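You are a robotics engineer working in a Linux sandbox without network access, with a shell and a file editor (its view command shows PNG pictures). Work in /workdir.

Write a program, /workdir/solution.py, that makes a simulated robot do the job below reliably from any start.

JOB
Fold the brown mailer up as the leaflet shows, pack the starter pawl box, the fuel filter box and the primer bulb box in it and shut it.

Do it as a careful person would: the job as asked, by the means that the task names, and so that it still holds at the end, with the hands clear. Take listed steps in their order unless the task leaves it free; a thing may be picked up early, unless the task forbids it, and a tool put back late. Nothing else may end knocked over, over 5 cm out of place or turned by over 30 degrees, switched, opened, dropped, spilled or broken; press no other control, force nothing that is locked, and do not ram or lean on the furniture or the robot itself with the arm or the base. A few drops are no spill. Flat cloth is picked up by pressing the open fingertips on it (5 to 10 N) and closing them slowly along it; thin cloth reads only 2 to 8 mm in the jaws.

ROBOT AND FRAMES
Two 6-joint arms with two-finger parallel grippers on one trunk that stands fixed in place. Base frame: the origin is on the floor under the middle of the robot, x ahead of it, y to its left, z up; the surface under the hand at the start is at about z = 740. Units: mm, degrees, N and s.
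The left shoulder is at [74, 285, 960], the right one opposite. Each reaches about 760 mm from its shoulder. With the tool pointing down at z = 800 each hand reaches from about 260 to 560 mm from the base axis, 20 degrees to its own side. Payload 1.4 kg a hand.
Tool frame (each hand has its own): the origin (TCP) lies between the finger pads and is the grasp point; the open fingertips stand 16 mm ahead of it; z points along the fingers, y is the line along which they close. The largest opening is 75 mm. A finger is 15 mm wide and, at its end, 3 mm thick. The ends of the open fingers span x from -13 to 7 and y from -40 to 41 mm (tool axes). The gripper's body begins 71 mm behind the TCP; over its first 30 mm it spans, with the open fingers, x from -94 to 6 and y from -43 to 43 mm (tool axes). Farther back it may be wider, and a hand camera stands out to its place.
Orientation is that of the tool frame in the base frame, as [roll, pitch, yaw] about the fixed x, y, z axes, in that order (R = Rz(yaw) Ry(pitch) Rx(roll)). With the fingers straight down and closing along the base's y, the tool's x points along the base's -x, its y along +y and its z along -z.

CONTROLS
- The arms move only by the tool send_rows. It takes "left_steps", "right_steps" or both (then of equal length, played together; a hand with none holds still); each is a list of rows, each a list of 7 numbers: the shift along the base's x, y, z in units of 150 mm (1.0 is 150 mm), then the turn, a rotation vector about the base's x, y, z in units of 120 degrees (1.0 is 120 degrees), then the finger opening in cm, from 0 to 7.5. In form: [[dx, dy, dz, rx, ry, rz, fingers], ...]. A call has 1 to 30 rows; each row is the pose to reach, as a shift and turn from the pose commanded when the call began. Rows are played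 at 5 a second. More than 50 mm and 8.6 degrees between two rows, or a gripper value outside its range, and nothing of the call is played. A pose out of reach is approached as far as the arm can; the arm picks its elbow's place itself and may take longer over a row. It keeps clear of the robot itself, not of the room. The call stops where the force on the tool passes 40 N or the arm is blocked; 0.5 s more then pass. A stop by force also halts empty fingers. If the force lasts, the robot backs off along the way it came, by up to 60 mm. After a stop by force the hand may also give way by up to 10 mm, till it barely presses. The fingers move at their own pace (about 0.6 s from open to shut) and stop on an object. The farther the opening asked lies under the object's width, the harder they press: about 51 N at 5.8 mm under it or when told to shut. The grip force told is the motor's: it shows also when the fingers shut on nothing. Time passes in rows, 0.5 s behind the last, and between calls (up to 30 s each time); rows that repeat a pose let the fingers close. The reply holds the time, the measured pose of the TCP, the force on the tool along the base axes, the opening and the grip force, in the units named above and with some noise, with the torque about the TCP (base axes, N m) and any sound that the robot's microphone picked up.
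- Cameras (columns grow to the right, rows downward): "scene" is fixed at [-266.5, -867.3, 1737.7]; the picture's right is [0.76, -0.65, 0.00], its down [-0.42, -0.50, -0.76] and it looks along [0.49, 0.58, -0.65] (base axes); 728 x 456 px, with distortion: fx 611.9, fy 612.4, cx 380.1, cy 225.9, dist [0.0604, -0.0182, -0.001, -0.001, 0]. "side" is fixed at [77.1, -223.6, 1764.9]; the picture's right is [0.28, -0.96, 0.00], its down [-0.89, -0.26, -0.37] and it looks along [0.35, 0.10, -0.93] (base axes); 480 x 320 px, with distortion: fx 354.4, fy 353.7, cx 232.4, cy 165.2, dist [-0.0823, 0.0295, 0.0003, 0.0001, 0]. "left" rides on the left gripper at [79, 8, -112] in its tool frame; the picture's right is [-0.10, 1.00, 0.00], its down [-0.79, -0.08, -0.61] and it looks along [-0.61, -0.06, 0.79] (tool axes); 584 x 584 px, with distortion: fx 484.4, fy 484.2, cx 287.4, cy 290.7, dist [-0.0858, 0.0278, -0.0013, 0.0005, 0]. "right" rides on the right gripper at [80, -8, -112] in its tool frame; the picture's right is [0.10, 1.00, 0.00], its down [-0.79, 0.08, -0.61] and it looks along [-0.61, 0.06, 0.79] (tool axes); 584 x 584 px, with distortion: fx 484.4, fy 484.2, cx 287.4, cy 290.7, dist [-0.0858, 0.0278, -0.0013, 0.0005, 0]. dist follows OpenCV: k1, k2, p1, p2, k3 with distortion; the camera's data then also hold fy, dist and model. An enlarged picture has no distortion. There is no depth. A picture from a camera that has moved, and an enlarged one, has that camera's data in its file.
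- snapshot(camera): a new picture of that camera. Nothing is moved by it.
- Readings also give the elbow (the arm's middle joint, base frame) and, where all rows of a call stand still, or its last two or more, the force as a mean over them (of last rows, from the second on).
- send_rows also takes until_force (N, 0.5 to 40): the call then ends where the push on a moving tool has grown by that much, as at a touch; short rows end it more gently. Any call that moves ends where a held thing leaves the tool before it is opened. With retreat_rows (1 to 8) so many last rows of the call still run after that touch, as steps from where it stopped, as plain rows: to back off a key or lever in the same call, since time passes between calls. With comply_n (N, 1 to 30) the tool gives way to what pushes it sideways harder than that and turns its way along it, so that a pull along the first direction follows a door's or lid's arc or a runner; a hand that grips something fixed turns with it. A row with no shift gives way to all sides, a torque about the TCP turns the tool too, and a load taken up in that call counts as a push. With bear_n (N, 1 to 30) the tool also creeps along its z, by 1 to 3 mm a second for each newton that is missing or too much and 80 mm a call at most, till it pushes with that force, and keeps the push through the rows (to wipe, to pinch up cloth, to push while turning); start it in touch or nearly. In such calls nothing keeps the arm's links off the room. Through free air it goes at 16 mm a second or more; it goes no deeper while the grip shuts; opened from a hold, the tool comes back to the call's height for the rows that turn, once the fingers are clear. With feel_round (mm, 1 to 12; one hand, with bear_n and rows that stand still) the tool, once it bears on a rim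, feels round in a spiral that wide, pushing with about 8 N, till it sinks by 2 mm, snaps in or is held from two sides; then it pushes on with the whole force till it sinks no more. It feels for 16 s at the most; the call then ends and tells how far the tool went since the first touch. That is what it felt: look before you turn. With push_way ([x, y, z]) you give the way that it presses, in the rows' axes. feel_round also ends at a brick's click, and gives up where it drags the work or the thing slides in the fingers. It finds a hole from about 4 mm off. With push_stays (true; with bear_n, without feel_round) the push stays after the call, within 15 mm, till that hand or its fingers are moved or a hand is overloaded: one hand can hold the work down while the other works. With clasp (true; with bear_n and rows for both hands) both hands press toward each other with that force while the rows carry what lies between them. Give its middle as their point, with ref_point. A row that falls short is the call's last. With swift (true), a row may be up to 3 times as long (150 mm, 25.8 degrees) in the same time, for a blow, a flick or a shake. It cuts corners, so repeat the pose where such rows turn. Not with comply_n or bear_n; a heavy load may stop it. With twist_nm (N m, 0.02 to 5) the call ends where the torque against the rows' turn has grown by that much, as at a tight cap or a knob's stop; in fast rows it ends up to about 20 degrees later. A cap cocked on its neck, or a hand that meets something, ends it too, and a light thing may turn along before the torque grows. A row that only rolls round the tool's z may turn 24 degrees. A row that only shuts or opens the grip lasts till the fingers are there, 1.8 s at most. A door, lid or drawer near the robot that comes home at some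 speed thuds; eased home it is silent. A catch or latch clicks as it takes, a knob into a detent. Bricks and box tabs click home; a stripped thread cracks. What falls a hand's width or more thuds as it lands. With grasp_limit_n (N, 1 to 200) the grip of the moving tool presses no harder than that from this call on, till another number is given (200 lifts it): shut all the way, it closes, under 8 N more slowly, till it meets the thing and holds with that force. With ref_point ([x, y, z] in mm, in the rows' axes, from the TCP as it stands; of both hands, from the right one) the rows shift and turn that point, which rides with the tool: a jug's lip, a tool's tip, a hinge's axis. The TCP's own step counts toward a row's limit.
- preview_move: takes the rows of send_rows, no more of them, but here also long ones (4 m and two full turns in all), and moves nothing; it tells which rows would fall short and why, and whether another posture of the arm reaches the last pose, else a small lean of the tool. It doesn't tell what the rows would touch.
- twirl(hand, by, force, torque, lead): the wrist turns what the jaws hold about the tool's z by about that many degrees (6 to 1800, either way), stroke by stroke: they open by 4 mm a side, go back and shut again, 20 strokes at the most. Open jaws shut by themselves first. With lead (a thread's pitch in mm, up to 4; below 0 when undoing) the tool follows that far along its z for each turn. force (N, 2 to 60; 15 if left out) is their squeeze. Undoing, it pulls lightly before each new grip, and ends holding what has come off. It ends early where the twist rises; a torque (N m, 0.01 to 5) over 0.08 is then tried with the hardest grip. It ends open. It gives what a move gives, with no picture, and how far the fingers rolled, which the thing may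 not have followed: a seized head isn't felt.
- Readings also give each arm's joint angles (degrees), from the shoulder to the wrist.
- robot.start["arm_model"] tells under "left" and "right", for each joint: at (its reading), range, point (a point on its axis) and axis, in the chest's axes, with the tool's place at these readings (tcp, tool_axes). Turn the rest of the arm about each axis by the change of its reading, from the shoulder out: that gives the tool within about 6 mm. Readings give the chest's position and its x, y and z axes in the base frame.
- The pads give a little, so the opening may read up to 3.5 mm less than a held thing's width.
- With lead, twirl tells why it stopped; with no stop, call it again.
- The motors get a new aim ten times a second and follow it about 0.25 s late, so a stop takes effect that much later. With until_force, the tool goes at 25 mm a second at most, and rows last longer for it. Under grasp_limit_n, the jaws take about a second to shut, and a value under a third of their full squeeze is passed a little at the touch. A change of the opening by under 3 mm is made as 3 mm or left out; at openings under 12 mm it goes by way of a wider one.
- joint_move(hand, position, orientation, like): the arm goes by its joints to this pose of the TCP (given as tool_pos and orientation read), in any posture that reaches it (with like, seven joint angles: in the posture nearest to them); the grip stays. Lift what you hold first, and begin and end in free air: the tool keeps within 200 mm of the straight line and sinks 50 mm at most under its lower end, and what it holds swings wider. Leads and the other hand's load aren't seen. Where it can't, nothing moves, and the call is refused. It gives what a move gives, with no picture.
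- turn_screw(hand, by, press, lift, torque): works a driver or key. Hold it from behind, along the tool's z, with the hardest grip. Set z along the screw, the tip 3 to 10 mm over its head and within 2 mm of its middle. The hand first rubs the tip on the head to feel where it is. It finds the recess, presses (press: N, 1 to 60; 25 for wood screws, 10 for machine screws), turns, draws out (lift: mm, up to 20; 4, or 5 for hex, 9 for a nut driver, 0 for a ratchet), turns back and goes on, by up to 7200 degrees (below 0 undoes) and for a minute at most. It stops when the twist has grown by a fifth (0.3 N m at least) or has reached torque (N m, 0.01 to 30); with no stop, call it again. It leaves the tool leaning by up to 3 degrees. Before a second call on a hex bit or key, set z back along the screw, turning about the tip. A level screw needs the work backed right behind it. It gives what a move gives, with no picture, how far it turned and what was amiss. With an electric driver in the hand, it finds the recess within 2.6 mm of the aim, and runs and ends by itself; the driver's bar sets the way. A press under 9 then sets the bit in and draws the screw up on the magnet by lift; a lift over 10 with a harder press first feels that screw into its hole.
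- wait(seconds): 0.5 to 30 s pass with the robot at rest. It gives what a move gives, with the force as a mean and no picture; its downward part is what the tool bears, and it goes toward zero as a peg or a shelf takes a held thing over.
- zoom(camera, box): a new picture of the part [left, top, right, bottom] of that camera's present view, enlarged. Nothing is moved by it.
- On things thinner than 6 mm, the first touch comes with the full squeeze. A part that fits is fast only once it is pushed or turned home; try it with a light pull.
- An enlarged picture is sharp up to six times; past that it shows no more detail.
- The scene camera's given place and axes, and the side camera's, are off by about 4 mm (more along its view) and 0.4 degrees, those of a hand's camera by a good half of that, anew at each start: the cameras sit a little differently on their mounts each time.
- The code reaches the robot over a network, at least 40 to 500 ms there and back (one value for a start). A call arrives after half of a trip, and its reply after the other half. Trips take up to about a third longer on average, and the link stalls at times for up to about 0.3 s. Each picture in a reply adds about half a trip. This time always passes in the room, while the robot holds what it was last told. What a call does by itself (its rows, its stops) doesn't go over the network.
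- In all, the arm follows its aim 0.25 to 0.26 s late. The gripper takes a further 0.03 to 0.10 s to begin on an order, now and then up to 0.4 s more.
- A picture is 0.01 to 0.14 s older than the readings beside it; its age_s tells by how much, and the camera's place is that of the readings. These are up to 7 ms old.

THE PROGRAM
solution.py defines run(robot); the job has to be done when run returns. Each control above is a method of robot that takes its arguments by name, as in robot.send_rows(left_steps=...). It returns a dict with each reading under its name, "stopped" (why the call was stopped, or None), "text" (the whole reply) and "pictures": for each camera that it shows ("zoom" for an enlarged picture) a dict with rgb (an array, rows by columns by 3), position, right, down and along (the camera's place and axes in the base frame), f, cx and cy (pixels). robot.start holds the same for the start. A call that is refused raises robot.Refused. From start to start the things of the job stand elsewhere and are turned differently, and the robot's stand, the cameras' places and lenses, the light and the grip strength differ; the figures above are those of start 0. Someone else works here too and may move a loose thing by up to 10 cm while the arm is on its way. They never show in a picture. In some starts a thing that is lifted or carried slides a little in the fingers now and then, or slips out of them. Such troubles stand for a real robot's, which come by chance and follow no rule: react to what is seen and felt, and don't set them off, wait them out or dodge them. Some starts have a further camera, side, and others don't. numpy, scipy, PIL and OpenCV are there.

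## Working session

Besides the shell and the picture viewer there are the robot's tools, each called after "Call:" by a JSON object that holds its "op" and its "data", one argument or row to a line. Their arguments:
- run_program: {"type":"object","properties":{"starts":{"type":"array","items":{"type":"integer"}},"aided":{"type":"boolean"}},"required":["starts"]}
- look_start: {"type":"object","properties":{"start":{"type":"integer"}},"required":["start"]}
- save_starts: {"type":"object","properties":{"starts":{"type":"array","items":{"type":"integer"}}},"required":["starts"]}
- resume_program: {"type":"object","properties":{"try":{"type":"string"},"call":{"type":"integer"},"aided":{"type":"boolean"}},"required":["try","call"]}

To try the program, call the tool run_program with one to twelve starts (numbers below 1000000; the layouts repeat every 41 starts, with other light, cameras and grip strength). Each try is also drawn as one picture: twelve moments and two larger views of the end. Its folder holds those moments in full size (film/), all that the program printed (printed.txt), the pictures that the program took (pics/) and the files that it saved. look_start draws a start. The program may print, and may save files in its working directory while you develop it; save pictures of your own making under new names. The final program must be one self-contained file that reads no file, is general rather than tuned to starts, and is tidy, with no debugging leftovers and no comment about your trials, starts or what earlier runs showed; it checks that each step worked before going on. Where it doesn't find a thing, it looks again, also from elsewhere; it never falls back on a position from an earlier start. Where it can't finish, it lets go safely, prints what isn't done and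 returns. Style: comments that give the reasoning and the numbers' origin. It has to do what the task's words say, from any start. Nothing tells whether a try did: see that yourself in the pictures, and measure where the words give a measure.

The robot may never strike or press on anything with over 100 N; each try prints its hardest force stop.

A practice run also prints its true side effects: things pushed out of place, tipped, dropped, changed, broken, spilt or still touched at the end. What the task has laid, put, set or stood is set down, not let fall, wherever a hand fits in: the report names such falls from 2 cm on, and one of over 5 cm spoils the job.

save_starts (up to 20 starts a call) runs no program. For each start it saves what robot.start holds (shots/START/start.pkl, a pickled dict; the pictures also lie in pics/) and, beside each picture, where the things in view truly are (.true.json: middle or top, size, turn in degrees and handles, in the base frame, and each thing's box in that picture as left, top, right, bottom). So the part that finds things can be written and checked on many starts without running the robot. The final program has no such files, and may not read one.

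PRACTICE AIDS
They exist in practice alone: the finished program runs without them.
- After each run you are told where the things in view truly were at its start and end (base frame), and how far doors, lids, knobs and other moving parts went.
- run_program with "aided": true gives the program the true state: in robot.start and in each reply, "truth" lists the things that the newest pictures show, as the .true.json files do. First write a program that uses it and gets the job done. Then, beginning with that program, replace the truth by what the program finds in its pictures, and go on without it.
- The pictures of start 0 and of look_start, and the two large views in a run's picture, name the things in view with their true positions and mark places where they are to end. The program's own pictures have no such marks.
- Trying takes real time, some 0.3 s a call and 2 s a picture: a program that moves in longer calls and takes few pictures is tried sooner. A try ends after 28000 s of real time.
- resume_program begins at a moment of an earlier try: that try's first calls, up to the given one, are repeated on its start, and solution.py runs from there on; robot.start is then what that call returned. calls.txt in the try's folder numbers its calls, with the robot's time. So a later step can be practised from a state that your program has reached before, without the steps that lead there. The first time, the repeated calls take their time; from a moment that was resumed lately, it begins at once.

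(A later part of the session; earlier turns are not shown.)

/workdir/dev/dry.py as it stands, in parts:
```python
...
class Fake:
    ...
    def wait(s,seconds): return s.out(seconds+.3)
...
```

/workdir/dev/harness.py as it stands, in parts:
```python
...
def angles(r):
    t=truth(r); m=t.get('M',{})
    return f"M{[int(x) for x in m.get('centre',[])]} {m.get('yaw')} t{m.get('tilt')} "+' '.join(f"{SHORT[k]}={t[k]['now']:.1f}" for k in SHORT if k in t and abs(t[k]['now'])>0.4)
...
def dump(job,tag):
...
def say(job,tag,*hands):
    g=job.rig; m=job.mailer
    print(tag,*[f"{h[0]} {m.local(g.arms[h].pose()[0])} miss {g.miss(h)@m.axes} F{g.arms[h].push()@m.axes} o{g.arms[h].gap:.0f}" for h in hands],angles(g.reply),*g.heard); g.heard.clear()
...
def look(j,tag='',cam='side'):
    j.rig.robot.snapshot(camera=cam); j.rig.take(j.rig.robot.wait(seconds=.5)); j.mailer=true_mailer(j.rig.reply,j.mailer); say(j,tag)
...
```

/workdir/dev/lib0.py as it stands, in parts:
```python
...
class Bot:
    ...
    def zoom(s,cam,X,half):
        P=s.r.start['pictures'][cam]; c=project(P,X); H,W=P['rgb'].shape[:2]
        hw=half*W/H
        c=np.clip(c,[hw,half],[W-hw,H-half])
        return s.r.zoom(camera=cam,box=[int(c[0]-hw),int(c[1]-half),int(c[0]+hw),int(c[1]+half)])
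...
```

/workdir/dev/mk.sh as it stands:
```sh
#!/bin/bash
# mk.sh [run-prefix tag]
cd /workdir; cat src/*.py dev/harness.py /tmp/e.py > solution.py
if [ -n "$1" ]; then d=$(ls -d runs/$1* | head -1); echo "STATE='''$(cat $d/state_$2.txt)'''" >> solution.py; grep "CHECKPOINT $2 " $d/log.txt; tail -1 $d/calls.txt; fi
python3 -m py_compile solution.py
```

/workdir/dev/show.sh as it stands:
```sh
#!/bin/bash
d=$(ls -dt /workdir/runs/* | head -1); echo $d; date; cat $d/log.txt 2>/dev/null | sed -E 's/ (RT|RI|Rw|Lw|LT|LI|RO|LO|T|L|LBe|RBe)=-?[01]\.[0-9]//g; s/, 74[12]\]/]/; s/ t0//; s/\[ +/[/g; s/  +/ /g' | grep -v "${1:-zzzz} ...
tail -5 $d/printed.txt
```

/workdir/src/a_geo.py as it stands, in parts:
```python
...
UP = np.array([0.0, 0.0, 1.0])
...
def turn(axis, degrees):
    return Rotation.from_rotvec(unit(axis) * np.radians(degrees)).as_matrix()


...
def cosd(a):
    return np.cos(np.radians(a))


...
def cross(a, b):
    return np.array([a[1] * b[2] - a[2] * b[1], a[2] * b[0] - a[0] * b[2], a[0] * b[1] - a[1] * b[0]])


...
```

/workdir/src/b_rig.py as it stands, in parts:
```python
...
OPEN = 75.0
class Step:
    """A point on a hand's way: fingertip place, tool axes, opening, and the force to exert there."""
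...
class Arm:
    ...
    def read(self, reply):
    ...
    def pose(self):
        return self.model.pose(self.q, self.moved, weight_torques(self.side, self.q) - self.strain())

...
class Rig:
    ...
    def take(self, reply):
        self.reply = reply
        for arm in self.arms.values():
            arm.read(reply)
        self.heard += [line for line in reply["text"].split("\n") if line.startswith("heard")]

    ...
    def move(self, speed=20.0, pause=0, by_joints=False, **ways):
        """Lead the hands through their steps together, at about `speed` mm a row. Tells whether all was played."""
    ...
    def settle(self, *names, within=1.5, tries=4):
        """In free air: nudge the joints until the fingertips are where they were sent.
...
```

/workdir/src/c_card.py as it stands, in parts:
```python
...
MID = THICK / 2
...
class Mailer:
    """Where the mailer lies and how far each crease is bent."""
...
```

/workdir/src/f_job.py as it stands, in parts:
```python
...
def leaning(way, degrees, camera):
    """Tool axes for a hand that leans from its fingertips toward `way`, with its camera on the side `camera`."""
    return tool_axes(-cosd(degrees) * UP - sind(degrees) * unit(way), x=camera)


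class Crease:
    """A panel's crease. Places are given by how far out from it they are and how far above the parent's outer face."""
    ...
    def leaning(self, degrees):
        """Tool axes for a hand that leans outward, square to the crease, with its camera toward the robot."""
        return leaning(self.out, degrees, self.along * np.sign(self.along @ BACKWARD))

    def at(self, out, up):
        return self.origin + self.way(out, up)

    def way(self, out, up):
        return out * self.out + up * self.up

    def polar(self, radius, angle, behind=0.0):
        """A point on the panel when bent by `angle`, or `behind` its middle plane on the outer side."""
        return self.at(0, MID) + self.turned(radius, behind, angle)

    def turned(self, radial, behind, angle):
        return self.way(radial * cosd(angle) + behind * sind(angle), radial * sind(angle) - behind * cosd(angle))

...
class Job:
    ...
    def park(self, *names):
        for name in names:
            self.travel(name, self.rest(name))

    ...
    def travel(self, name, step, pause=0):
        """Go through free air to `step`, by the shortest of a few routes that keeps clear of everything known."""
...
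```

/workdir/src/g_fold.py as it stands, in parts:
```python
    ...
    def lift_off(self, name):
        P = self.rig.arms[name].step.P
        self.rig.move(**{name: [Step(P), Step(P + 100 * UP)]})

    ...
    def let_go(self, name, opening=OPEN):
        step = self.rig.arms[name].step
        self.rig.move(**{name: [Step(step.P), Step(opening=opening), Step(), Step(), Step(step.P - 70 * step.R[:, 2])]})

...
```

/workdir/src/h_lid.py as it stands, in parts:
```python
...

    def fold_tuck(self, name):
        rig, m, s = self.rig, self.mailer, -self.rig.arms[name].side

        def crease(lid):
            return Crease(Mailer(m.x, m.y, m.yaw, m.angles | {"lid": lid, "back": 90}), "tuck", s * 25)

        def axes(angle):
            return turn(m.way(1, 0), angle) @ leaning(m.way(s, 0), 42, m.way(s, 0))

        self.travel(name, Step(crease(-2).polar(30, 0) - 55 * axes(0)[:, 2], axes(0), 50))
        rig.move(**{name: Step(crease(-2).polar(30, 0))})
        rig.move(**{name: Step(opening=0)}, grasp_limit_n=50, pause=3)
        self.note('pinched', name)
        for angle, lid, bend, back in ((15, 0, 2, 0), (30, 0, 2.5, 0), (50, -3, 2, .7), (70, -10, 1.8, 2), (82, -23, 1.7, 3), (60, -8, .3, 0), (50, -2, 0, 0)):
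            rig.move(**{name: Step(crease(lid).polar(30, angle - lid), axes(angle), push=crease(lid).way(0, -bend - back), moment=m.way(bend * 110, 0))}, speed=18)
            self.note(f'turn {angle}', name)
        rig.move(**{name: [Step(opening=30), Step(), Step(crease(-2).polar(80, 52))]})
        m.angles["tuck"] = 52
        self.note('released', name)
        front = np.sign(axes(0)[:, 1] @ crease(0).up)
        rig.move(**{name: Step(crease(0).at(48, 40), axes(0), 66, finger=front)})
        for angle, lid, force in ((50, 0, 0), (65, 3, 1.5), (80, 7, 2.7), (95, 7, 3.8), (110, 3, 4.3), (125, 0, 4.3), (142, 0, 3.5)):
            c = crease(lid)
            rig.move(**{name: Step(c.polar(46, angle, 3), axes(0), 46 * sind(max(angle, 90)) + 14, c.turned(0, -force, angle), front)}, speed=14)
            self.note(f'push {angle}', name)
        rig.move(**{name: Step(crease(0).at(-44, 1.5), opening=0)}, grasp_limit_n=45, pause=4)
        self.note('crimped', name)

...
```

Call:
{"op": "resume_program", "data": {
  "try": "073_start2",
  "call": 433,
  "aided": true
}}

```text
start 2: the program ran to its end; ended at 930 s after 44 calls; force stops 0; side effects: none; picture: runs/074_start2/film.png
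truly, at the start (base frame, mm): brown mailer middle [376.0, -56.0, 741.0], turned 164.0 degrees; starter pawl box middle [261.0, 216.0, 751.0], turned 105.0 degrees; brown mailer inside top [375.0, -60.0, 743.0], turned 164.0 degrees; fuel filter box middle [390.0, 234.0, 752.0], turned -103.0 degrees; primer bulb box middle [212.0, -384.0, 750.0], turned -133.0 degrees; brown mailer right front ear middle [285.0, 60.0, 741.0], turned to -0.0 degrees (shut 90.0, open 0.0); brown mailer back wall middle [352.0, -141.0, 741.0], turned to -0.0 degrees (shut 90.0, open 0.0); brown mailer lid middle [328.0, -224.0, 741.0], turned to -0.0 degrees (shut 90.0, open 0.0); brown mailer right back ear middle [237.0, -106.0, 741.0], turned to 0.0 degrees (shut 90.0, open 0.0); brown mailer right lid wing middle [222.0, -194.0, 741.0], turned to 0.0 degrees (shut 90.0, open 0.0); brown mailer front wall middle [400.0, 28.0, 741.0], turned to 0.0 degrees (shut 90.0, open 0.0); brown mailer right outer wall middle [251.0, -20.0, 741.0], turned to -0.0 degrees (shut 90.0, open 0.0); brown mailer tuck flap middle [305.0, -303.0, 741.0], turned to -0.0 degrees (shut 90.0, open 0.0); brown mailer right wall top middle [217.0, -11.0, 741.0], turned to 0.0 degrees (shut 90.0, open 0.0); brown mailer right inner wall middle [185.0, -1.0, 741.0], turned to 0.0 degrees (shut 90.0, open 0.0); brown mailer left lid wing middle [434.0, -255.0, 741.0], turned to 0.0 degrees (shut 90.0, open 0.0)
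truly, at the end (base frame, mm): brown mailer middle [390.0, 10.0, 741.0], turned -85.0 degrees; starter pawl box middle [400.0, 10.0, 754.0], turned 6.0 degrees; brown mailer left wall top middle [382.0, 105.0, 804.0], turned to 93.9 degrees (shut 90.0, open 0.0); brown mailer left lid wing middle [378.0, 97.0, 810.0], turned to 88.4 degrees (shut 90.0, open 0.0); brown mailer left outer wall middle [382.0, 108.0, 773.0], turned to 89.6 degrees (shut 90.0, open 0.0); brown mailer left inner wall middle [382.0, 101.0, 773.0], turned to 85.4 degrees (shut 90.0, open 0.0); brown mailer right wall top middle [398.0, -85.0, 805.0], turned to 86.4 degrees (shut 90.0, open 0.0); brown mailer right lid wing middle [392.0, -78.0, 810.0], turned to 88.4 degrees (shut 90.0, open 0.0); brown mailer right outer wall middle [398.0, -88.0, 773.0], turned to 89.6 degrees (shut 90.0, open 0.0); brown mailer right inner wall middle [397.0, -81.0, 774.0], turned to 92.9 degrees (shut 90.0, open 0.0)
truly, parts that move: brown mailer right front ear turns from 90 (shut) to 0 (open) degrees: -0 at the start, -0 to -0 on the way, -0 at the end; brown mailer back wall turns from 90 (shut) to 0 (open) degrees: -0 at the start, -0 to 91.2 on the way, 91.2 at the end; brown mailer lid turns from 90 (shut) to 0 (open) degrees: -0 at the start, -14.6 to 91.5 on the way, 60.4 at the end; brown mailer right back ear turns from 90 (shut) to 0 (open) degrees: 0 at the start, 0 to 0 on the way, 0 at the end; brown mailer right lid wing turns from 90 (shut) to 0 (open) degrees: 0 at the start, 0 to 157.4 on the way, 88.4 at the end; brown mailer front wall turns from 90 (shut) to 0 (open) degrees: 0 at the start, 0 to 90.8 on the way, 89.4 at the end; brown mailer right outer wall turns from 90 (shut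) to 0 (open) degrees: -0 at the start, -0 to 89.6 on the way, 89.6 at the end; brown mailer tuck flap turns from 90 (shut) to 0 (open) degrees: -0 at the start, -2.6 to 172 on the way, 105.2 at the end
```

```bash
cd /workdir && dev/show.sh zzz 'RO|RT|RI|LO|LT|LI'
```

```text
/workdir/runs/074_start2
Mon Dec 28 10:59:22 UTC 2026
travel left 0.0 1 [47.1 31. ]
pinched l [-24.4 61.9 204.9] miss [0.6 0.5 0.7] F[0. -0. -0.1] o2 M[398, 3] -91.0 F=90.3 B=89.9 T=2.1 Rw=83.6 Lw=83.2
turn 15 l [-26.3 50.3 203.8] miss [-1.3 1.5 0.7] F[2.1 4.2 -2.5] o2 M[398, 3] -91.0 F=90.3 B=89.8 T=14.8 Rw=83.6 Lw=83.2
turn 30 l [-25.5 42.2 200.6] miss [-0.5 0.7 0.4] F[2.8 6. -3.2] o2 M[398, 3] -91.0 F=90.3 B=89.5 T=29.8 Rw=83.6 Lw=83.2
turn 50 l [-25.1 38.7 193.1] miss [-0.1 -0.6 -0.3] F[0.9 4.6 -0.4] o2 M[398, 3] -91.0 F=90.3 B=89.1 T=51.7 Rw=83.6 Lw=83.2
turn 70 l [-25.9 49. 181.8] miss [-0.9 1.7 -1. ] F[-4.2 -2.4 2.3] o2 M[398, 3] -91.0 F=90.3 B=87.6 L=-6.1 T=78.1 Rw=83.6 Lw=83.2
turn 82 l [-25.1 70.2 170.5] miss [-0.1 0.5 0.8] F[-0.6 2.7 -0.5] o2 M[398, 3] -91.0 F=90.3 B=85.4 L=-14.6 T=101.3 Rw=83.6 Lw=83.2
turn 60 l [-27.6 46.2 188.1] miss [-2.6 0.4 -0.1] F[1.3 1.9 -1. ] o2 M[397, 3] -91.0 F=90.3 B=88.4 L=-4.8 T=66.7 Rw=83.6 Lw=83.2
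turn 50 l [-26.2 37.2 193.5] miss [-1.2 -0.1 0. ] F[-0.1 -0.3 0.1] o2 M[397, 3] -91.0 F=90.3 B=89.5 T=51.8 Rw=83.6 Lw=83.2
released l [-24.7 -0.5 227.9] miss [0.3 0.5 2.4] F[0. 0. -0.1] o30 M[397, 3] -91.0 F=90.3 B=89.5 T=51.3 Rw=83.6 Lw=83.2
push 50 l [-24.3 54.2 209.6] miss [0.7 1. 3.6] F[0.2 0.1 -0.4] o60 M[397, 3] -91.0 F=90.3 B=89.7 T=53.1 Rw=83.6 Lw=83.2
push 65 l [-28.4 37.8 189.4] miss [-3.4 -1.4 -4.6] F[0.7 -0. -1. ] o60 M[397, 3] -91.0 F=90.3 B=91.2 L=9.3 T=59.6 Rw=83.6 Lw=83.2
push 80 l [-27.9 30.5 181. ] miss [-2.9 3.1 2.2] F[1.7 0.4 -4. ] o60 M[397, 3] -91.0 F=90.3 B=91.2 L=12.1 T=70.5 Rw=83.6 Lw=83.2
push 95 l [-26.5 30. 180.2] miss [-1.5 2.5 13.5] F[3.8 2.1 -8.7] o60 M[397, 3] -91.0 F=90.3 B=91.2 L=12.1 T=70.6 Rw=83.6 Lw=83.2
push 110 l [-27. 37.5 161.9] miss [-2. 1.7 3.1] F[1.5 2.4 -5.3] o57 M[397, 3] -91.0 F=90.3 B=90.7 L=4.6 T=108.5 Rw=83.6 Lw=83.2
push 125 l [-28.1 47.3 150.4] miss [-3.1 4.3 0.1] F[1. 2.1 -3.5] o51 M[397, 3] -91.0 F=90.3 B=90.2 L=2.6 T=131.0 Rw=83.6 Lw=83.2
push 142 l [-26.9 55.6 146.3] miss [-1.9 8.6 6.5] F[1.5 2.1 -3.4] o42 M[397, 3] -91.0 F=90.3 B=89.3 T=142.7 Rw=83.6 Lw=83.2
crimped l [-22.8 54.5 136. ] miss [2.2 -2. 5.8] F[0.5 0.7 -0.8] o8 M[398, 3] -91.0 F=90.3 B=89.4 T=172.0 Rw=83.6 Lw=83.2
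travel right 0.0 1 [14.8 122.4]
CHECKPOINT tuck clock 895.9 calls 24
lid 0 l [-22.8 54.9 136. ] miss [2.2 -1.6 6.4] F[0.8 1.1 -5.5] o8 M[398, 3] -91.0 F=90.3 B=89.4 T=172.0 Rw=83.6 Lw=83.2
lid 15 l [-22.5 35.5 132.9] miss [2.5 -4.3 5.7] F[1.9 3.1 -7.7] o8 M[398, 3] -91.0 F=90.3 B=90.7 L=15.2 T=172.0 Rw=83.6 Lw=83.2
lid 30 l [-22.4 20.2 125.5] miss [2.6 -4. 4.9] F[3.2 4.9 -8.3] o8 M[398, 3] -91.0 F=90.3 B=91.1 L=28.8 T=172.0 Rw=84.5 Lw=83.7
lid 45 l [-24.3 9.3 110.1] miss [0.7 -1.5 0. ] F[1.5 2.6 -6.4] o7 M[407, 6] -88.0 F=90.3 B=91.0 L=48.5 T=172.0 Rw=88.1 Lw=87.9
lid 60 l [-24. -0.3 94.4] miss [1. -0.9 -2.1] F[-1.9 -2.2 -2.4] o7 M[407, 6] -88.0 F=90.3 B=91.2 L=62.8 T=172.0 Rw=88.4 Lw=88.0
raise 0 l [-24.7 -5.3 88.3] miss [0.3 -4.5 -5.5] F[-1.1 -1.7 -1.5] o11 M[406, 7] -88.0 F=90.3 B=91.2 L=66.5 T=168.4 Rw=88.5 Lw=88.4
raise 15 l [-25.7 -13.1 76.9] miss [-0.7 -3.5 -4.2] F[0.1 -0. -3.4] o25 M[404, 7] -88.0 F=90.3 B=91.2 L=72.2 T=147.5 Rw=88.7 Lw=88.6
raise 30 l [-26.4 -22.8 69.6] miss [-1.4 -5.2 -4.9] F[-0.7 -1.3 -2. ] o38 M[401, 9] -87.0 F=90.3 B=91.2 L=76.8 T=126.9 Rw=88.8 Lw=88.7
raise 50 l [-27. -28.3 71.7] miss [-2. -0.7 -2.8] F[-0.6 -2. -1. ] o50 M[397, 9] -86.0 F=89.2 B=91.2 L=75.4 T=110.4 Rw=88.7 Lw=88.7
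raise 70 l [-27.2 -34.1 79.8] miss [-2.2 -0.2 -2.9] F[-0.6 -1.8 0.2] o59 M[390, 10] -85.0 F=89.3 B=91.2 L=73.7 T=103.5 Rw=88.7 Lw=88.7
press 80 5 l [-27.6 -38.8 72.7] miss [-2.6 4.9 -2.9] F[-0.6 -0.9 -0.7] o75 M[390, 10] -85.0 F=89.3 B=91.2 L=79.7 T=103.4 Rw=88.8 Lw=88.8
press 90 6 l [-27.1 -39.6 62.2] miss [-2.1 5.5 -2.1] F[-0. -0.5 -4.6] o75 M[390, 10] -85.0 F=89.4 B=91.2 L=91.5 T=103.2 Rw=89.1 Lw=89.1
press 90 12 l [-27. -38.4 62.1] miss [-2. 6.7 -2.1] F[-0.1 -0.8 -10.3] o75 M[390, 10] -85.0 F=89.4 B=91.2 L=91.5 T=103.2 Rw=89.1 Lw=89.1
press 90 20 l [-27.8 -37.3 61.4] miss [-2.8 7.8 -2.9] F[-0.2 -1.2 -17.8] o75 M[390, 10] -85.0 F=89.4 B=91.2 L=91.5 T=103.2 Rw=89.1 Lw=89.1
done l [-29.4 -43.7 162.4] miss [-4.4 1.4 -1.9] F[-0.2 -0.2 1.4] o75 M[390, 10] -85.0 F=89.4 B=91.2 L=60.4 T=105.2 Rw=88.4 Lw=88.4
travel left 0.0 2 [7.8 124.4]
 M[390, 10] -85.0 Rw=88.4 Lw=88.4
```

```bash
cd /workdir && python3 - <<'E'
s=open('src/h_lid.py').read()
a=s.index("    def fold_tuck")
s=s[:a]+'''    def tuck_crease(self, lid):
        m = self.mailer
        return Crease(Mailer(m.x, m.y, m.yaw, m.angles | {"lid": lid, "back": 90}), "tuck")

    def lid_axes(self, name, angle):
        """Tool axes with the jaws along v, turned by `angle` from upright as the lid turns, and leaning a little aside."""
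        m, s = self.mailer, -self.rig.arms[name].side
        return turn(m.way(1, 0), angle) @ leaning(m.way(s, 0), 28, m.way(s, 0))

    def fold_tuck(self, name):
        rig, m, crease = self.rig, self.mailer, self.tuck_crease
        R = self.lid_axes(name, 0)
        self.travel(name, Step(crease(-2).polar(30, 0) - 55 * R[:, 2], R, 50))
        rig.move(**{name: Step(crease(-2).polar(30, 0))})
        rig.move(**{name: Step(opening=0)}, grasp_limit_n=50, pause=3)
        self.note('pinched', name)
        for angle, lid, bend, back in ((15, 0, 2, 0), (30, 0, 2.5, 0), (50, -3, 2, .7), (70, -12, 1.8, 2.3), (83, -28, 1.7, 3.3), (65, -10, .3, 0), (53, -3, 0, 0)):
            rig.move(**{name: Step(crease(lid).polar(30, angle - lid), self.lid_axes(name, angle), push=crease(lid).way(0, -bend - back), moment=m.way(bend * 110, 0))}, speed=18)
            self.note(f'turn {angle}', name)
        rig.move(**{name: [Step(opening=30), Step(), Step(crease(-3).polar(80, 56))]})
        m.angles["tuck"] = 55
        self.note('released', name)

    def hook(self, name, lid, tuck, radius, hand, bend, shut):
        """The step that has one fingertip on the tuck and the other on the lid. `bend` and `shut` are the creases' moments."""
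        crease, R = self.tuck_crease(lid), self.lid_axes(name, hand)
        front = np.sign(R[:, 1] @ crease.up)
        across, tip = front * R[:, 1], crease.polar(radius, tuck, MID)
        gap = (tip - crease.at(0, 0)) @ crease.up / (across @ crease.up)
        lever = 110 + (tip - gap * across - crease.origin) @ crease.out
        on_tuck = crease.turned(0, -bend / radius, tuck)
        on_lid = max(0, shut - bend * (1 + 110 * cosd(tuck) / radius)) / lever * crease.up if shut else np.zeros(3)
        return Step(tip - 6 * R[:, 0], R, min(OPEN, gap if shut else gap + 10), on_tuck + on_lid, front, cross(gap / 2 * across, on_tuck - on_lid))

    def catch_tuck(self, name):
        rig, crease, R = self.rig, self.tuck_crease(0), self.lid_axes(name, 0)
        rig.move(**{name: Step(crease.at(50, 42), R, 60, finger=np.sign(R[:, 1] @ crease.up))})
        for lid, tuck, bend in ((0, 52, 0), (5, 68, 70), (8, 82, 125), (7, 96, 170), (2, 110, 195)):
            rig.move(**{name: self.hook(name, lid, tuck, 46, 0, bend, 0)}, speed=14)
            self.note(f'push {tuck}', name)
        rig.move(**{name: self.hook(name, 5, 116, 44, 0, 195, 110)}, speed=14, grasp_limit_n=200, pause=1)
        self.note('hooked', name)

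    def close_lid(self, name):
        rig, m = self.rig, self.mailer
        for lid, tuck, radius, hand, shut in ((15, 116, 43, 0, 270), (28, 116, 41, 0, 340), (42, 116, 39, 0, 300), (55, 116, 38, 12, 260), (68, 114, 33, 22, 220)):
            rig.move(**{name: self.hook(name, lid, tuck, radius, hand, 180, shut)}, speed=14)
            self.note(f'lid {lid}', name)
        crease = Crease(m, "lid")
        upper = -np.sign(self.lid_axes(name, 0)[:, 1] @ crease.up)
        for lid, hand, gap, force in ((72, 10, 62, 3.5), (76, 0, 75, 3.5), (84, 0, 75, 4), (90, 0, 75, 6), (90, 0, 75, 14)):
            R = self.lid_axes(name, hand)
            rig.move(**{name: Step(crease.polar(64, lid, MID) - 6 * R[:, 0], R, gap, crease.turned(0, -force, lid), upper)}, speed=12)
            self.note(f'press {lid} {force}', name)
        self.lift_off(name)
        self.note('done', name)
'''
open('src/h_lid.py','w').write(s)
E
cat > /tmp/e.py <<'E'
def experiment(robot,j,g,m):
    j.fold_tuck('left'); dump(j,'tuck'); j.catch_tuck('left'); robot.zoom(camera='side',box=[130,90,250,190]); j.let_go('right',30); j.park('right'); say(j,'free','left'); robot.zoom(camera='side',box=[130,90,250,190])
    j.close_lid('left'); j.park('left'); look(j); robot.zoom(camera='side',box=[130,90,250,190]); g.take(robot.wait(seconds=20)); look(j)
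E
dev/mk.sh 073 wings; python3 dev/dry.py 073
```

```text
CHECKPOINT wings clock 852.8 calls 48
476 927.6 s zoom
travel left 0.0 1 [47.1 35.7]
CHECKPOINT tuck clock 871.1999999999998 calls 12
travel right 0.0 1 [ 14.8 122.4]
travel left 0.0 2 [  1.9 124.4]
 M[398, 3, 741] -91.0 t0 F=90.3 B=89.9 L=-1.6 T=-1.1 RO=89.6 RT=86.4 RI=92.9 LT=93.7 Rw=83.6 Lw=83.2
 M[398, 3, 741] -91.0 t0 F=90.3 B=89.9 L=-1.6 T=-1.1 RO=89.6 RT=86.4 RI=92.9 LT=93.7 Rw=83.6 Lw=83.2

calls 41 time 80
```

Call:
{"op": "resume_program", "data": {
  "try": "073_start2",
  "call": 433,
  "aided": true
}}

```text
start 2: the program ran to its end; ended at 941 s after 41 calls; force stops 0; side effects: none; picture: runs/075_start2/film.png
truly, at the start (base frame, mm): brown mailer middle [376.0, -56.0, 741.0], turned 164.0 degrees; starter pawl box middle [261.0, 216.0, 751.0], turned 105.0 degrees; brown mailer inside top [375.0, -60.0, 743.0], turned 164.0 degrees; fuel filter box middle [390.0, 234.0, 752.0], turned -103.0 degrees; primer bulb box middle [212.0, -384.0, 750.0], turned -133.0 degrees; brown mailer right front ear middle [285.0, 60.0, 741.0], turned to -0.0 degrees (shut 90.0, open 0.0); brown mailer back wall middle [352.0, -141.0, 741.0], turned to -0.0 degrees (shut 90.0, open 0.0); brown mailer lid middle [328.0, -224.0, 741.0], turned to -0.0 degrees (shut 90.0, open 0.0); brown mailer right back ear middle [237.0, -106.0, 741.0], turned to 0.0 degrees (shut 90.0, open 0.0); brown mailer right lid wing middle [222.0, -194.0, 741.0], turned to 0.0 degrees (shut 90.0, open 0.0); brown mailer front wall middle [400.0, 28.0, 741.0], turned to 0.0 degrees (shut 90.0, open 0.0); brown mailer right outer wall middle [251.0, -20.0, 741.0], turned to -0.0 degrees (shut 90.0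, open 0.0); brown mailer tuck flap middle [305.0, -303.0, 741.0], turned to -0.0 degrees (shut 90.0, open 0.0); brown mailer right wall top middle [217.0, -11.0, 741.0], turned to 0.0 degrees (shut 90.0, open 0.0); brown mailer right inner wall middle [185.0, -1.0, 741.0], turned to 0.0 degrees (shut 90.0, open 0.0); brown mailer left lid wing middle [434.0, -255.0, 741.0], turned to 0.0 degrees (shut 90.0, open 0.0)
truly, at the end (base frame, mm): brown mailer middle [351.0, 0.0, 741.0], turned -90.0 degrees; starter pawl box middle [354.0, 7.0, 754.0], turned 0.0 degrees; brown mailer inside top [355.0, 0.0, 743.0], turned -90.0 degrees; fuel filter box middle [354.0, 55.0, 755.0], turned 180.0 degrees; primer bulb box middle [363.0, -51.0, 753.0], turned -179.0 degrees; brown mailer left lid wing middle [372.0, 90.0, 853.0], turned to 83.2 degrees (shut 90.0, open 0.0); brown mailer right lid wing middle [371.0, -89.0, 853.0], turned to 83.7 degrees (shut 90.0, open 0.0); brown mailer left wall top middle [351.0, 95.0, 804.0], turned to 93.6 degrees (shut 90.0, open 0.0); brown mailer right wall top middle [351.0, -95.0, 805.0], turned to 86.4 degrees (shut 90.0, open 0.0); brown mailer right front ear middle [319.0, -95.0, 772.0], turned to 89.5 degrees (shut 90.0, open 0.0); brown mailer left outer wall middle [351.0, 99.0, 773.0], turned to 89.6 degrees (shut 90.0, open 0.0); brown mailer right outer wall middle [351.0, -98.0, 773.0], turned to 89.6 degrees (shut 90.0, open 0.0); brown mailer left inner wall middle [351.0, 92.0, 773.0], turned to 85.7 degrees (shut 90.0, open 0.0); brown mailer right inner wall middle [351.0, -91.0, 774.0], turned to 93.0 degrees (shut 90.0, open 0.0); brown mailer right back ear middle [381.0, -95.0, 771.0], turned to 89.5 degrees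 (shut 90.0, open 0.0); brown mailer tuck flap middle [358.0, 0.0, 926.0], turned to 47.4 degrees (shut 90.0, open 0.0)
truly, parts that move: brown mailer right front ear turns from 90 (shut) to 0 (open) degrees: -0 at the start, -0 to 89.5 on the way, 89.5 at the end; brown mailer back wall turns from 90 (shut) to 0 (open) degrees: -0 at the start, -0 to 91.2 on the way, 91.2 at the end; brown mailer lid turns from 90 (shut) to 0 (open) degrees: -0 at the start, -12.3 to 26.8 on the way, 11.4 at the end; brown mailer right back ear turns from 90 (shut) to 0 (open) degrees: 0 at the start, 0 to 89.5 on the way, 89.5 at the end; brown mailer right lid wing turns from 90 (shut) to 0 (open) degrees: 0 at the start, 0 to 83.7 on the way, 83.7 at the end; brown mailer front wall turns from 90 (shut) to 0 (open) degrees: 0 at the start, 0 to 91.2 on the way, 89.4 at the end; brown mailer right outer wall turns from 90 (shut) to 0 (open) degrees: -0 at the start, -0 to 89.6 on the way, 89.6 at the end; brown mailer tuck flap turns from 90 (shut) to 0 (open) degrees: -0 at the start, -1.1 to 94.2 on the way, 47.4 at the end
```

```bash
cd /workdir && dev/show.sh zzz 'RO|RT|RI|LO|LT|LI'
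```

```text
/workdir/runs/075_start2
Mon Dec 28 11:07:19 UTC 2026
travel left 0.0 1 [47.1 35.7]
pinched l [-1.1 61.2 197.5] miss [-1.1 -0.1 -6.6] F[0.2 0. -0.1] o2 M[398, 3] -91.0 F=90.3 B=89.9 RFe=89.5 RBe=89.5 Rw=83.6 Lw=83.2
turn 15 l [-3. 50.1 196.3] miss [-3. 1.4 -6.9] F[0.5 2.6 0.4] o2 M[398, 3] -91.0 F=90.3 B=89.9 T=13.2 RFe=89.5 RBe=89.5 Rw=83.6 Lw=83.2
turn 30 l [-3.2 41.9 193.6] miss [-3.2 0.4 -6.6] F[-0.1 2.8 1.4] o2 M[398, 3] -91.0 F=90.3 B=89.9 L=2.3 T=26.7 RFe=89.5 RBe=89.5 Rw=83.6 Lw=83.2
turn 50 l [-2.9 38.6 188.3] miss [-2.9 -0.6 -5. ] F[-1.7 -0.5 4.2] o2 M[398, 3] -91.0 F=90.3 B=89.8 T=47.6 RFe=89.5 RBe=89.5 Rw=83.6 Lw=83.2
turn 70 l [-3.2 54.4 179.7] miss [-3.2 3.3 -2.3] F[-2.8 -3.3 2.8] o2 M[398, 3] -91.0 F=90.3 B=87.9 L=-5.5 T=76.8 RFe=89.5 RBe=89.5 Rw=83.6 Lw=83.2
turn 83 l [2.9 76. 183.7] miss [2.9 -2.2 18.7] F[0.9 6.6 -0.8] o3 M[414, -2, 747] -91.0 t5 F=91.2 B=84.8 L=-12.3 T=94.2 RFe=89.5 RBe=89.5 Rw=83.6 Lw=83.2
turn 65 l [2.1 48.1 186.2] miss [2.1 -0.2 1. ] F[0.1 0.1 -0.5] o2 M[414, -2, 743] -91.0 t1 F=88.9 B=89.8 T=62.9 RFe=89.5 RBe=89.5 Rw=83.6 Lw=83.2
turn 53 l [1.6 39. 192.2] miss [1.6 0.7 0.1] F[-0.4 -0.8 -0. ] o2 M[414, -2, 744] -91.0 t3 F=90.2 B=90.9 L=3.2 T=46.6 RFe=89.5 RBe=89.5 Rw=83.6 Lw=83.2
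released l [0.2 -2.5 222.8] miss [0.2 -0.9 0.6] F[-0. -0. -0.] o30 M[414, -2, 744] -91.0 t2 F=89.7 B=90.8 T=46.5 RFe=89.5 RBe=89.5 Rw=83.6 Lw=83.2
CHECKPOINT tuck clock 874.1 calls 12
push 52 l [3.8 44.7 202.7] miss [-1.5 0.1 -3.9] F[0.1 -0.1 -0.1] o47 M[414, -1, 743] -91.0 t2 F=89.4 B=90.8 T=46.6 RFe=89.5 RBe=89.5 Rw=83.6 Lw=83.2
push 68 l [2.7 30.2 185.8] miss [-2.6 -0.1 -5.7] F[0.5 -0.1 -1.4] o54 M[414, -1, 743] -91.0 t1 F=89.1 B=90.8 L=2.8 T=46.6 RFe=89.5 RBe=89.5 Rw=83.6 Lw=83.2
push 82 l [2.7 32. 175.9] miss [-2.6 8.1 -1.5] F[0.3 -0.5 -1.4] o57 M[414, -1] -91.0 F=87.8 B=91.0 L=5.4 T=46.6 RFe=89.5 RBe=89.5 Rw=83.6 Lw=83.2
push 96 l [3.4 41.6 175. ] miss [-1.9 14.7 7.7] F[1.3 0.5 -4.9] o57 M[414, -1] -91.0 F=87.8 B=91.1 T=46.6 RFe=89.5 RBe=89.5 Rw=83.6 Lw=83.2
push 110 l [3. 57.2 173.5] miss [-2.2 20.1 12.4] F[0.7 0.1 -3.8] o54 M[414, -1] -91.0 F=87.8 B=90.5 L=-6.1 T=46.6 RFe=89.5 RBe=89.5 Rw=83.6 Lw=83.2
hooked l [4.5 58. 174.6] miss [-0.8 28.7 19.4] F[1.5 -0.5 -6.1] o42 M[414, -1] -91.0 F=87.8 B=90.4 L=-3.3 T=46.6 RFe=89.5 RBe=89.5 Rw=83.6 Lw=83.2
travel right 0.0 1 [14.8 122.4]
free l [4.8 57.6 174.5] miss [-0.5 28.2 19.3] F[1.4 -0.5 -5.9] o42 M[413, -2] -92.0 F=89.3 B=90.4 L=-3.3 T=46.6 LBe=89.5 Rw=83.6 Lw=83.2
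lid 15 l [4.4 41. 174.3] miss [-0.9 25.2 28.1] F[2.4 -1.2 -8.2] o42 M[413, -2] -92.0 F=89.3 B=90.4 L=5.5 T=46.3 LBe=89.5 Rw=83.6 Lw=83.2
lid 28 l [4.8 26.4 172.2] miss [-0.5 24.6 40.3] F[4.6 0. -13.4] o45 M[413, -2] -92.0 F=89.3 B=90.5 L=12.5 T=44.0 LBe=89.5 Rw=83.6 Lw=83.2
lid 42 l [6.7 41.4 172.6] miss [1.4 49.2 59.3] F[6.6 0.4 -16.9] o51 M[413, -2] -92.0 F=89.3 B=90.5 L=3.5 T=44.0 LBe=89.5 Rw=83.6 Lw=83.2
lid 55 l [4. 9.3 117.2] miss [-1.3 26.3 19.1] F[0.7 -1.2 -4.2] o51 M[395, -1] -92.0 F=89.4 B=91.2 L=19.7 T=54.7 LBe=89.5 Rw=83.6 Lw=83.1
lid 68 l [4.4 7.5 108.6] miss [-0.9 32.5 24.7] F[1.1 -0.5 -3.6] o48 M[396, -2] -91.0 F=89.4 B=91.2 L=26.8 T=62.2 LBe=89.5 Rw=83.7 Lw=83.1
press 72 3.5 l [10.1 -5.4 103.8] miss [4.8 28.5 19.8] F[-0.1 -4.5 -2.7] o63 M[388, -3] -91.0 F=89.4 B=91.2 L=24.6 T=61.6 LBe=89.5 Rw=83.7 Lw=83.3
press 76 3.5 l [10.2 -15.2 100.2] miss [4.9 26.6 15.1] F[-0.7 -4.3 -0.4] o75 M[379, -4] -92.0 F=89.4 B=91.2 L=22.5 T=60.6 LBe=89.5 Rw=83.7 Lw=83.2
press 84 4 l [10.8 -13.4 101.2] miss [5.5 30.2 24.8] F[3.6 -1.6 -9.5] o75 M[379, -4] -92.0 F=89.4 B=91.2 L=22.7 T=60.7 LBe=89.5 Rw=83.7 Lw=83.2
press 90 6 l [10.8 -13.3 100.1] miss [5.5 30.9 30.4] F[4.6 0. -14.1] o75 M[379, -4] -92.0 F=89.4 B=91.0 L=23.4 T=61.8 LBe=89.5 Rw=83.7 Lw=83.2
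press 90 14 l [7.5 -13.6 96.1] miss [2.2 30.6 26.4] F[3.6 -0.6 -19.2] o75 M[379, -4] -92.0 F=89.4 B=90.7 L=24.9 T=64.8 LBe=89.5 Rw=83.7 Lw=83.2
done l [2.7 -42.4 166.6] miss [-2.6 1.8 -3.1] F[-0.3 -0.1 0.9] o75 M[351, 0] -90.0 F=89.4 B=91.2 L=11.4 T=47.4 LBe=89.5 Rw=83.7 Lw=83.2
travel left 0.0 2 [1.9 124.4]
 M[351, 0] -90.0 RFe=89.5 RBe=89.5 LBe=89.5 Rw=83.7 Lw=83.2
 M[351, 0] -90.0 RFe=89.5 RBe=89.5 LBe=89.5 Rw=83.7 Lw=83.2
```

```bash
cd /workdir && python3 - <<'E'
s=open('src/h_lid.py').read()
s=s.replace('''(70, -12, 1.8, 2.3), (83, -28, 1.7, 3.3), (65, -10, .3, 0), (53, -3, 0, 0)):
            rig.move(**{name: Step(crease(lid).polar(30, angle - lid), self.lid_axes(name, angle), push=crease(lid).way(0, -bend - back), moment=m.way(bend * 110, 0))}, speed=18)
            self.note(f'turn {angle}', name)
''','''(70, -11, 1.8, 2), (83, -24, 1.7, 3), (65, -10, .3, 0), (53, -3, 0, 0)):
            pull = crease(lid).way(0, -bend - back)
            rig.move(**{name: Step(crease(lid).polar(30, angle - lid), self.lid_axes(name, angle), push=pull, moment=m.way(bend * 110, 0)),
                        other: Step(push=-(9 + back) * UP - pull)}, speed=18)
            self.note(f'turn {angle}', name, other)
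        m.x, m.y = m.at(0, (rig.arms[other].pose()[0] - held) @ m.way(0, 1))[:2]
''').replace('''        R = self.lid_axes(name, 0)
        self.travel(name, Step(crease(-2)''','''        R, other = self.lid_axes(name, 0), "left" if name == "right" else "right"
        held = rig.arms[other].pose()[0]
        self.travel(name, Step(crease(-2)''').replace('''        rig.move(**{name: Step(crease(-2).polar(30, 0))})
''','''        rig.move(**{name: Step(crease(-2).polar(30, 0))})
        rig.settle(name)
''')
open('src/h_lid.py','w').write(s)
E
dev/mk.sh 073 wings; python3 dev/dry.py 073 | tail -1
```

```text
CHECKPOINT wings clock 852.8 calls 48
476 927.6 s zoom
calls 45 time 84
```

Call:
{"op": "resume_program", "data": {
  "try": "073_start2",
  "call": 433,
  "aided": true
}}

```text
start 2: the program ran to its end; ended at 942 s after 43 calls; force stops 0; side effects: none; picture: runs/076_start2/film.png
truly, at the start (base frame, mm): brown mailer middle [376.0, -56.0, 741.0], turned 164.0 degrees; starter pawl box middle [261.0, 216.0, 751.0], turned 105.0 degrees; brown mailer inside top [375.0, -60.0, 743.0], turned 164.0 degrees; fuel filter box middle [390.0, 234.0, 752.0], turned -103.0 degrees; primer bulb box middle [212.0, -384.0, 750.0], turned -133.0 degrees; brown mailer right front ear middle [285.0, 60.0, 741.0], turned to -0.0 degrees (shut 90.0, open 0.0); brown mailer back wall middle [352.0, -141.0, 741.0], turned to -0.0 degrees (shut 90.0, open 0.0); brown mailer lid middle [328.0, -224.0, 741.0], turned to -0.0 degrees (shut 90.0, open 0.0); brown mailer right back ear middle [237.0, -106.0, 741.0], turned to 0.0 degrees (shut 90.0, open 0.0); brown mailer right lid wing middle [222.0, -194.0, 741.0], turned to 0.0 degrees (shut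 90.0, open 0.0); brown mailer front wall middle [400.0, 28.0, 741.0], turned to 0.0 degrees (shut 90.0, open 0.0); brown mailer right outer wall middle [251.0, -20.0, 741.0], turned to -0.0 degrees (shut 90.0, open 0.0); brown mailer tuck flap middle [305.0, -303.0, 741.0], turned to -0.0 degrees (shut 90.0, open 0.0); brown mailer right wall top middle [217.0, -11.0, 741.0], turned to 0.0 degrees (shut 90.0, open 0.0); brown mailer right inner wall middle [185.0, -1.0, 741.0], turned to 0.0 degrees (shut 90.0, open 0.0); brown mailer left lid wing middle [434.0, -255.0, 741.0], turned to 0.0 degrees (shut 90.0, open 0.0)
truly, at the end (base frame, mm): brown mailer middle [352.0, 2.0, 741.0], turned -88.0 degrees; starter pawl box middle [356.0, 9.0, 754.0], turned 1.0 degrees; brown mailer inside top [356.0, 3.0, 743.0], turned -88.0 degrees; fuel filter box middle [356.0, 57.0, 755.0], turned -180.0 degrees; primer bulb box middle [368.0, -49.0, 753.0], turned -177.0 degrees; brown mailer left lid wing middle [368.0, 93.0, 852.0], turned to 83.2 degrees (shut 90.0, open 0.0); brown mailer left wall top middle [348.0, 98.0, 804.0], turned to 93.6 degrees (shut 90.0, open 0.0); brown mailer right lid wing middle [375.0, -86.0, 852.0], turned to 83.6 degrees (shut 90.0, open 0.0); brown mailer right wall top middle [356.0, -93.0, 805.0], turned to 86.4 degrees (shut 90.0, open 0.0); brown mailer left outer wall middle [348.0, 101.0, 773.0], turned to 89.6 degrees (shut 90.0, open 0.0); brown mailer right front ear middle [325.0, -94.0, 772.0], turned to 89.5 degrees (shut 90.0, open 0.0); brown mailer left inner wall middle [348.0, 94.0, 773.0], turned to 85.7 degrees (shut 90.0, open 0.0); brown mailer right outer wall middle [356.0, -96.0, 773.0], turned to 89.6 degrees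 (shut 90.0, open 0.0); brown mailer right inner wall middle [356.0, -89.0, 774.0], turned to 93.0 degrees (shut 90.0, open 0.0); brown mailer right back ear middle [387.0, -91.0, 771.0], turned to 89.5 degrees (shut 90.0, open 0.0); brown mailer tuck flap middle [352.0, 2.0, 911.0], turned to 75.2 degrees (shut 90.0, open 0.0)
truly, parts that move: brown mailer right front ear turns from 90 (shut) to 0 (open) degrees: -0 at the start, -0 to 89.5 on the way, 89.5 at the end; brown mailer back wall turns from 90 (shut) to 0 (open) degrees: -0 at the start, -0 to 91.2 on the way, 91.2 at the end; brown mailer lid turns from 90 (shut) to 0 (open) degrees: -0 at the start, -12.4 to 28.7 on the way, 13.3 at the end; brown mailer right back ear turns from 90 (shut) to 0 (open) degrees: 0 at the start, 0 to 89.5 on the way, 89.5 at the end; brown mailer right lid wing turns from 90 (shut) to 0 (open) degrees: 0 at the start, 0 to 84.2 on the way, 83.6 at the end; brown mailer front wall turns from 90 (shut) to 0 (open) degrees: 0 at the start, 0 to 91.2 on the way, 89.5 at the end; brown mailer right outer wall turns from 90 (shut) to 0 (open) degrees: -0 at the start, -0 to 89.6 on the way, 89.6 at the end; brown mailer tuck flap turns from 90 (shut) to 0 (open) degrees: -0 at the start, -1.1 to 129.7 on the way, 75.2 at the end
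```

```bash
cd /workdir && dev/show.sh zzz 'RO|RT|RI|LO|LT|LI|RFe|RBe|LBe|LFe'
```

```text
/workdir/runs/076_start2
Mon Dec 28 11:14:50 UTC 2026
travel left 0.0 1 [47.1 35.7]
pinched l [-0.3 61.7 201.9] miss [-0.3 0.4 -2.2] F[0.1 0.2 0. ] o2 M[398, 3] -91.0 F=90.3 B=89.9 Rw=83.6 Lw=83.2
turn 15 l [-1. 50.2 200.5] miss [-1. 1.4 -2.7] F[0.5 2.9 -0.3] o2 r [54.5 -55.8 44.7] miss [-1.5 0.9 0.7] F[0.1 -1.5 -8.1] o2 M[398, 3] -91.0 F=90.3 B=89.9 T=14.4 Rw=83.6 Lw=83.2
turn 30 l [-1.3 42.3 197. ] miss [-1.3 0.8 -3.1] F[-0.1 3. 1.1] o2 r [54.3 -55.6 44.8] miss [-1.7 1.2 0.8] F[0.2 -2. -7.9] o2 M[398, 3] -91.0 F=90.2 B=89.7 T=28.6 Rw=83.6 Lw=83.2
turn 50 l [-1.4 40.1 191.1] miss [-1.4 0.9 -2.2] F[-2.2 -1.2 4.2] o2 r [53.8 -56.1 44.7] miss [-2.2 0.6 0.7] F[0.6 -2.3 -7.9] o2 M[397, 3] -91.0 F=90.2 B=89.2 T=50.7 Rw=83.6 Lw=83.2
turn 70 l [-1.5 51.6 181. ] miss [-1.5 2.4 -1.4] F[-2.9 -3.3 2.7] o2 r [53.4 -55.8 45.5] miss [-2.6 0.9 1.5] F[0.4 -3.3 -9.2] o2 M[397, 4] -91.0 F=90.1 B=87.6 L=-6.4 T=78.1 Rw=83.6 Lw=83.2
turn 83 l [4. 67.8 180.8] miss [4. -3.5 12.5] F[-0.9 3.7 0.6] o3 r [55.8 -51.5 45.2] miss [-0.2 5.3 1.2] F[-2. -4. -13.2] o3 M[405, -1, 745] -91.0 t4 F=91.2 B=84.8 L=-12.4 T=94.1 Rw=83.6 Lw=83.2
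turn 65 l [3. 47.6 185.4] miss [3. -0.7 0.2] F[-1.3 -2.1 1. ] o2 r [57.4 -50.8 44.5] miss [1.4 6. 0.5] F[-2. -0.2 -11.2] o2 M[405, -1] -91.0 F=89.0 B=88.8 L=-2.0 T=67.9 Rw=83.6 Lw=83.2
turn 53 l [1.6 37.5 191.5] miss [1.6 -0.8 -0.6] F[-0.2 -0.4 0. ] o2 r [57.5 -51.1 44.3] miss [1.5 5.7 0.3] F[-1.9 0.1 -10.9] o2 M[404, -1] -90.0 t1 F=89.7 B=90.2 T=50.7 Rw=83.6 Lw=83.2
released l [0.5 -1. 223.4] miss [0.5 0.7 1.2] F[-0.4 -0.7 0.1] o30 M[404, -1] -91.0 F=89.7 B=90.2 T=47.6 Rw=83.6 Lw=83.2
CHECKPOINT tuck clock 875.0 calls 14
push 52 l [4.3 48.1 206.7] miss [-1. 3.6 0.2] F[0.6 -0. -1.5] o47 M[404, 0] -91.0 F=89.5 B=90.3 L=2.0 T=48.6 Rw=83.6 Lw=83.2
push 68 l [4.9 30.9 191.2] miss [-0.4 0.6 -0.3] F[0.6 0.1 -2.3] o54 M[404, 0] -91.0 F=89.5 B=90.8 L=8.1 T=62.8 Rw=83.6 Lw=83.2
push 82 l [4.1 26.2 178.2] miss [-1.2 2.3 0.7] F[0.4 0.3 -2.1] o57 M[404, 0] -91.0 F=89.5 B=91.0 L=9.9 T=76.9 Rw=83.6 Lw=83.2
push 96 l [3.3 26.8 178.1] miss [-2. -0.1 10.8] F[1.9 2.2 -7.5] o57 M[404, 0] -91.0 F=89.5 B=91.0 L=9.8 T=77.1 Rw=83.6 Lw=83.2
push 110 l [3.4 34. 159.6] miss [-1.9 -3.1 -1.5] F[-0. 1.5 -2.7] o54 M[404, 0] -91.0 F=89.5 B=91.0 L=6.6 T=106.7 Rw=83.6 Lw=83.2
hooked l [2.7 27. 150.1] miss [-2.6 -2.4 -5.1] F[-0.5 0.8 -1.6] o43 M[404, 0] -91.0 F=89.5 B=90.8 L=7.7 T=116.8 Rw=83.6 Lw=83.2
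travel right 0.0 1 [17.3 122.4]
free l [2.4 27.5 150. ] miss [-2.9 -1.9 -5.2] F[-0.5 0.7 -1.3] o42 M[404, 0] -91.0 F=89.5 B=90.8 L=7.5 T=117.5 Rw=83.6 Lw=83.2
lid 15 l [3.9 16.5 143.8] miss [-1.4 0.6 -2.4] F[0.1 -0.4 -2.3] o40 M[403, 0] -91.0 F=89.5 B=91.2 L=14.6 T=119.9 Rw=83.6 Lw=83.2
lid 28 l [3.9 4.6 133.4] miss [-1.4 2.7 1.5] F[0.5 -0.8 -3.8] o43 M[402, 0] -91.0 F=89.5 B=91.2 L=24.7 T=117.7 Rw=83.6 Lw=83.2
lid 42 l [4.3 4.3 119.2] miss [-1. 12.1 6. ] F[1.1 -0.6 -5.5] o50 M[402, 0] -91.0 F=89.5 B=91.2 L=27.7 T=123.9 Rw=84.1 Lw=83.4
lid 55 l [4.8 5.9 108.2] miss [-0.5 22.9 10.2] F[-0.6 -1.6 -1.9] o50 M[401, 0] -90.0 F=89.5 B=91.2 L=27.6 T=129.2 Rw=84.1 Lw=83.5
STOP stopped in row 3 (left hand): the held thing left the tool; the commanded pose is now the measured one []
lid 68 l [5.6 11.3 106.5] miss [0. 0. 0.] F[0. 0. 0.] o46 M[397, -1] -89.0 F=89.5 B=91.2 L=21.1 T=129.7 Rw=83.7 Lw=83.2
press 72 3.5 l [8.8 -11.4 98.8] miss [3.5 22.5 14.9] F[0. -3.7 -2.5] o63 M[381, -1] -89.0 F=89.5 B=91.2 L=20.4 T=78.2 Rw=83.7 Lw=83.2
press 76 3.5 l [9. -13.6 102.2] miss [3.7 28.2 17.1] F[0.2 -3.7 -2.3] o75 M[380, -1] -90.0 F=89.5 B=91.2 L=13.0 T=82.5 Rw=83.7 Lw=83.2
press 84 4 l [9.9 -11.1 103.4] miss [4.6 32.6 27. ] F[4.8 -0.9 -12.1] o75 M[380, -1] -90.0 F=89.5 B=91.0 L=13.3 T=82.5 Rw=83.7 Lw=83.2
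press 90 6 l [10.1 -7.1 101.6] miss [4.8 37.1 31.9] F[4.8 -0.2 -14.7] o75 M[380, -1, 746] -90.0 t4 F=89.5 B=90.6 L=20.2 T=82.5 Rw=83.7 Lw=83.2
press 90 14 l [7.1 -2.4 94. ] miss [1.8 41.8 24.3] F[3.7 -1.2 -19. ] o75 M[381, -1, 752] -90.0 t11 F=89.5 B=90.4 L=28.7 T=82.5 Rw=84.2 Lw=83.5
done l [-1.3 -47.1 162.2] miss [-6.6 -2.9 -7.5] F[-0.6 -0.1 2.2] o75 M[353, 2] -88.0 F=89.5 B=91.2 L=13.3 T=75.3 Rw=83.6 Lw=83.2
travel left 0.0 2 [1.9 124.4]
 M[352, 2] -88.0 Rw=83.6 Lw=83.2
 M[352, 2] -88.0 Rw=83.6 Lw=83.2
```

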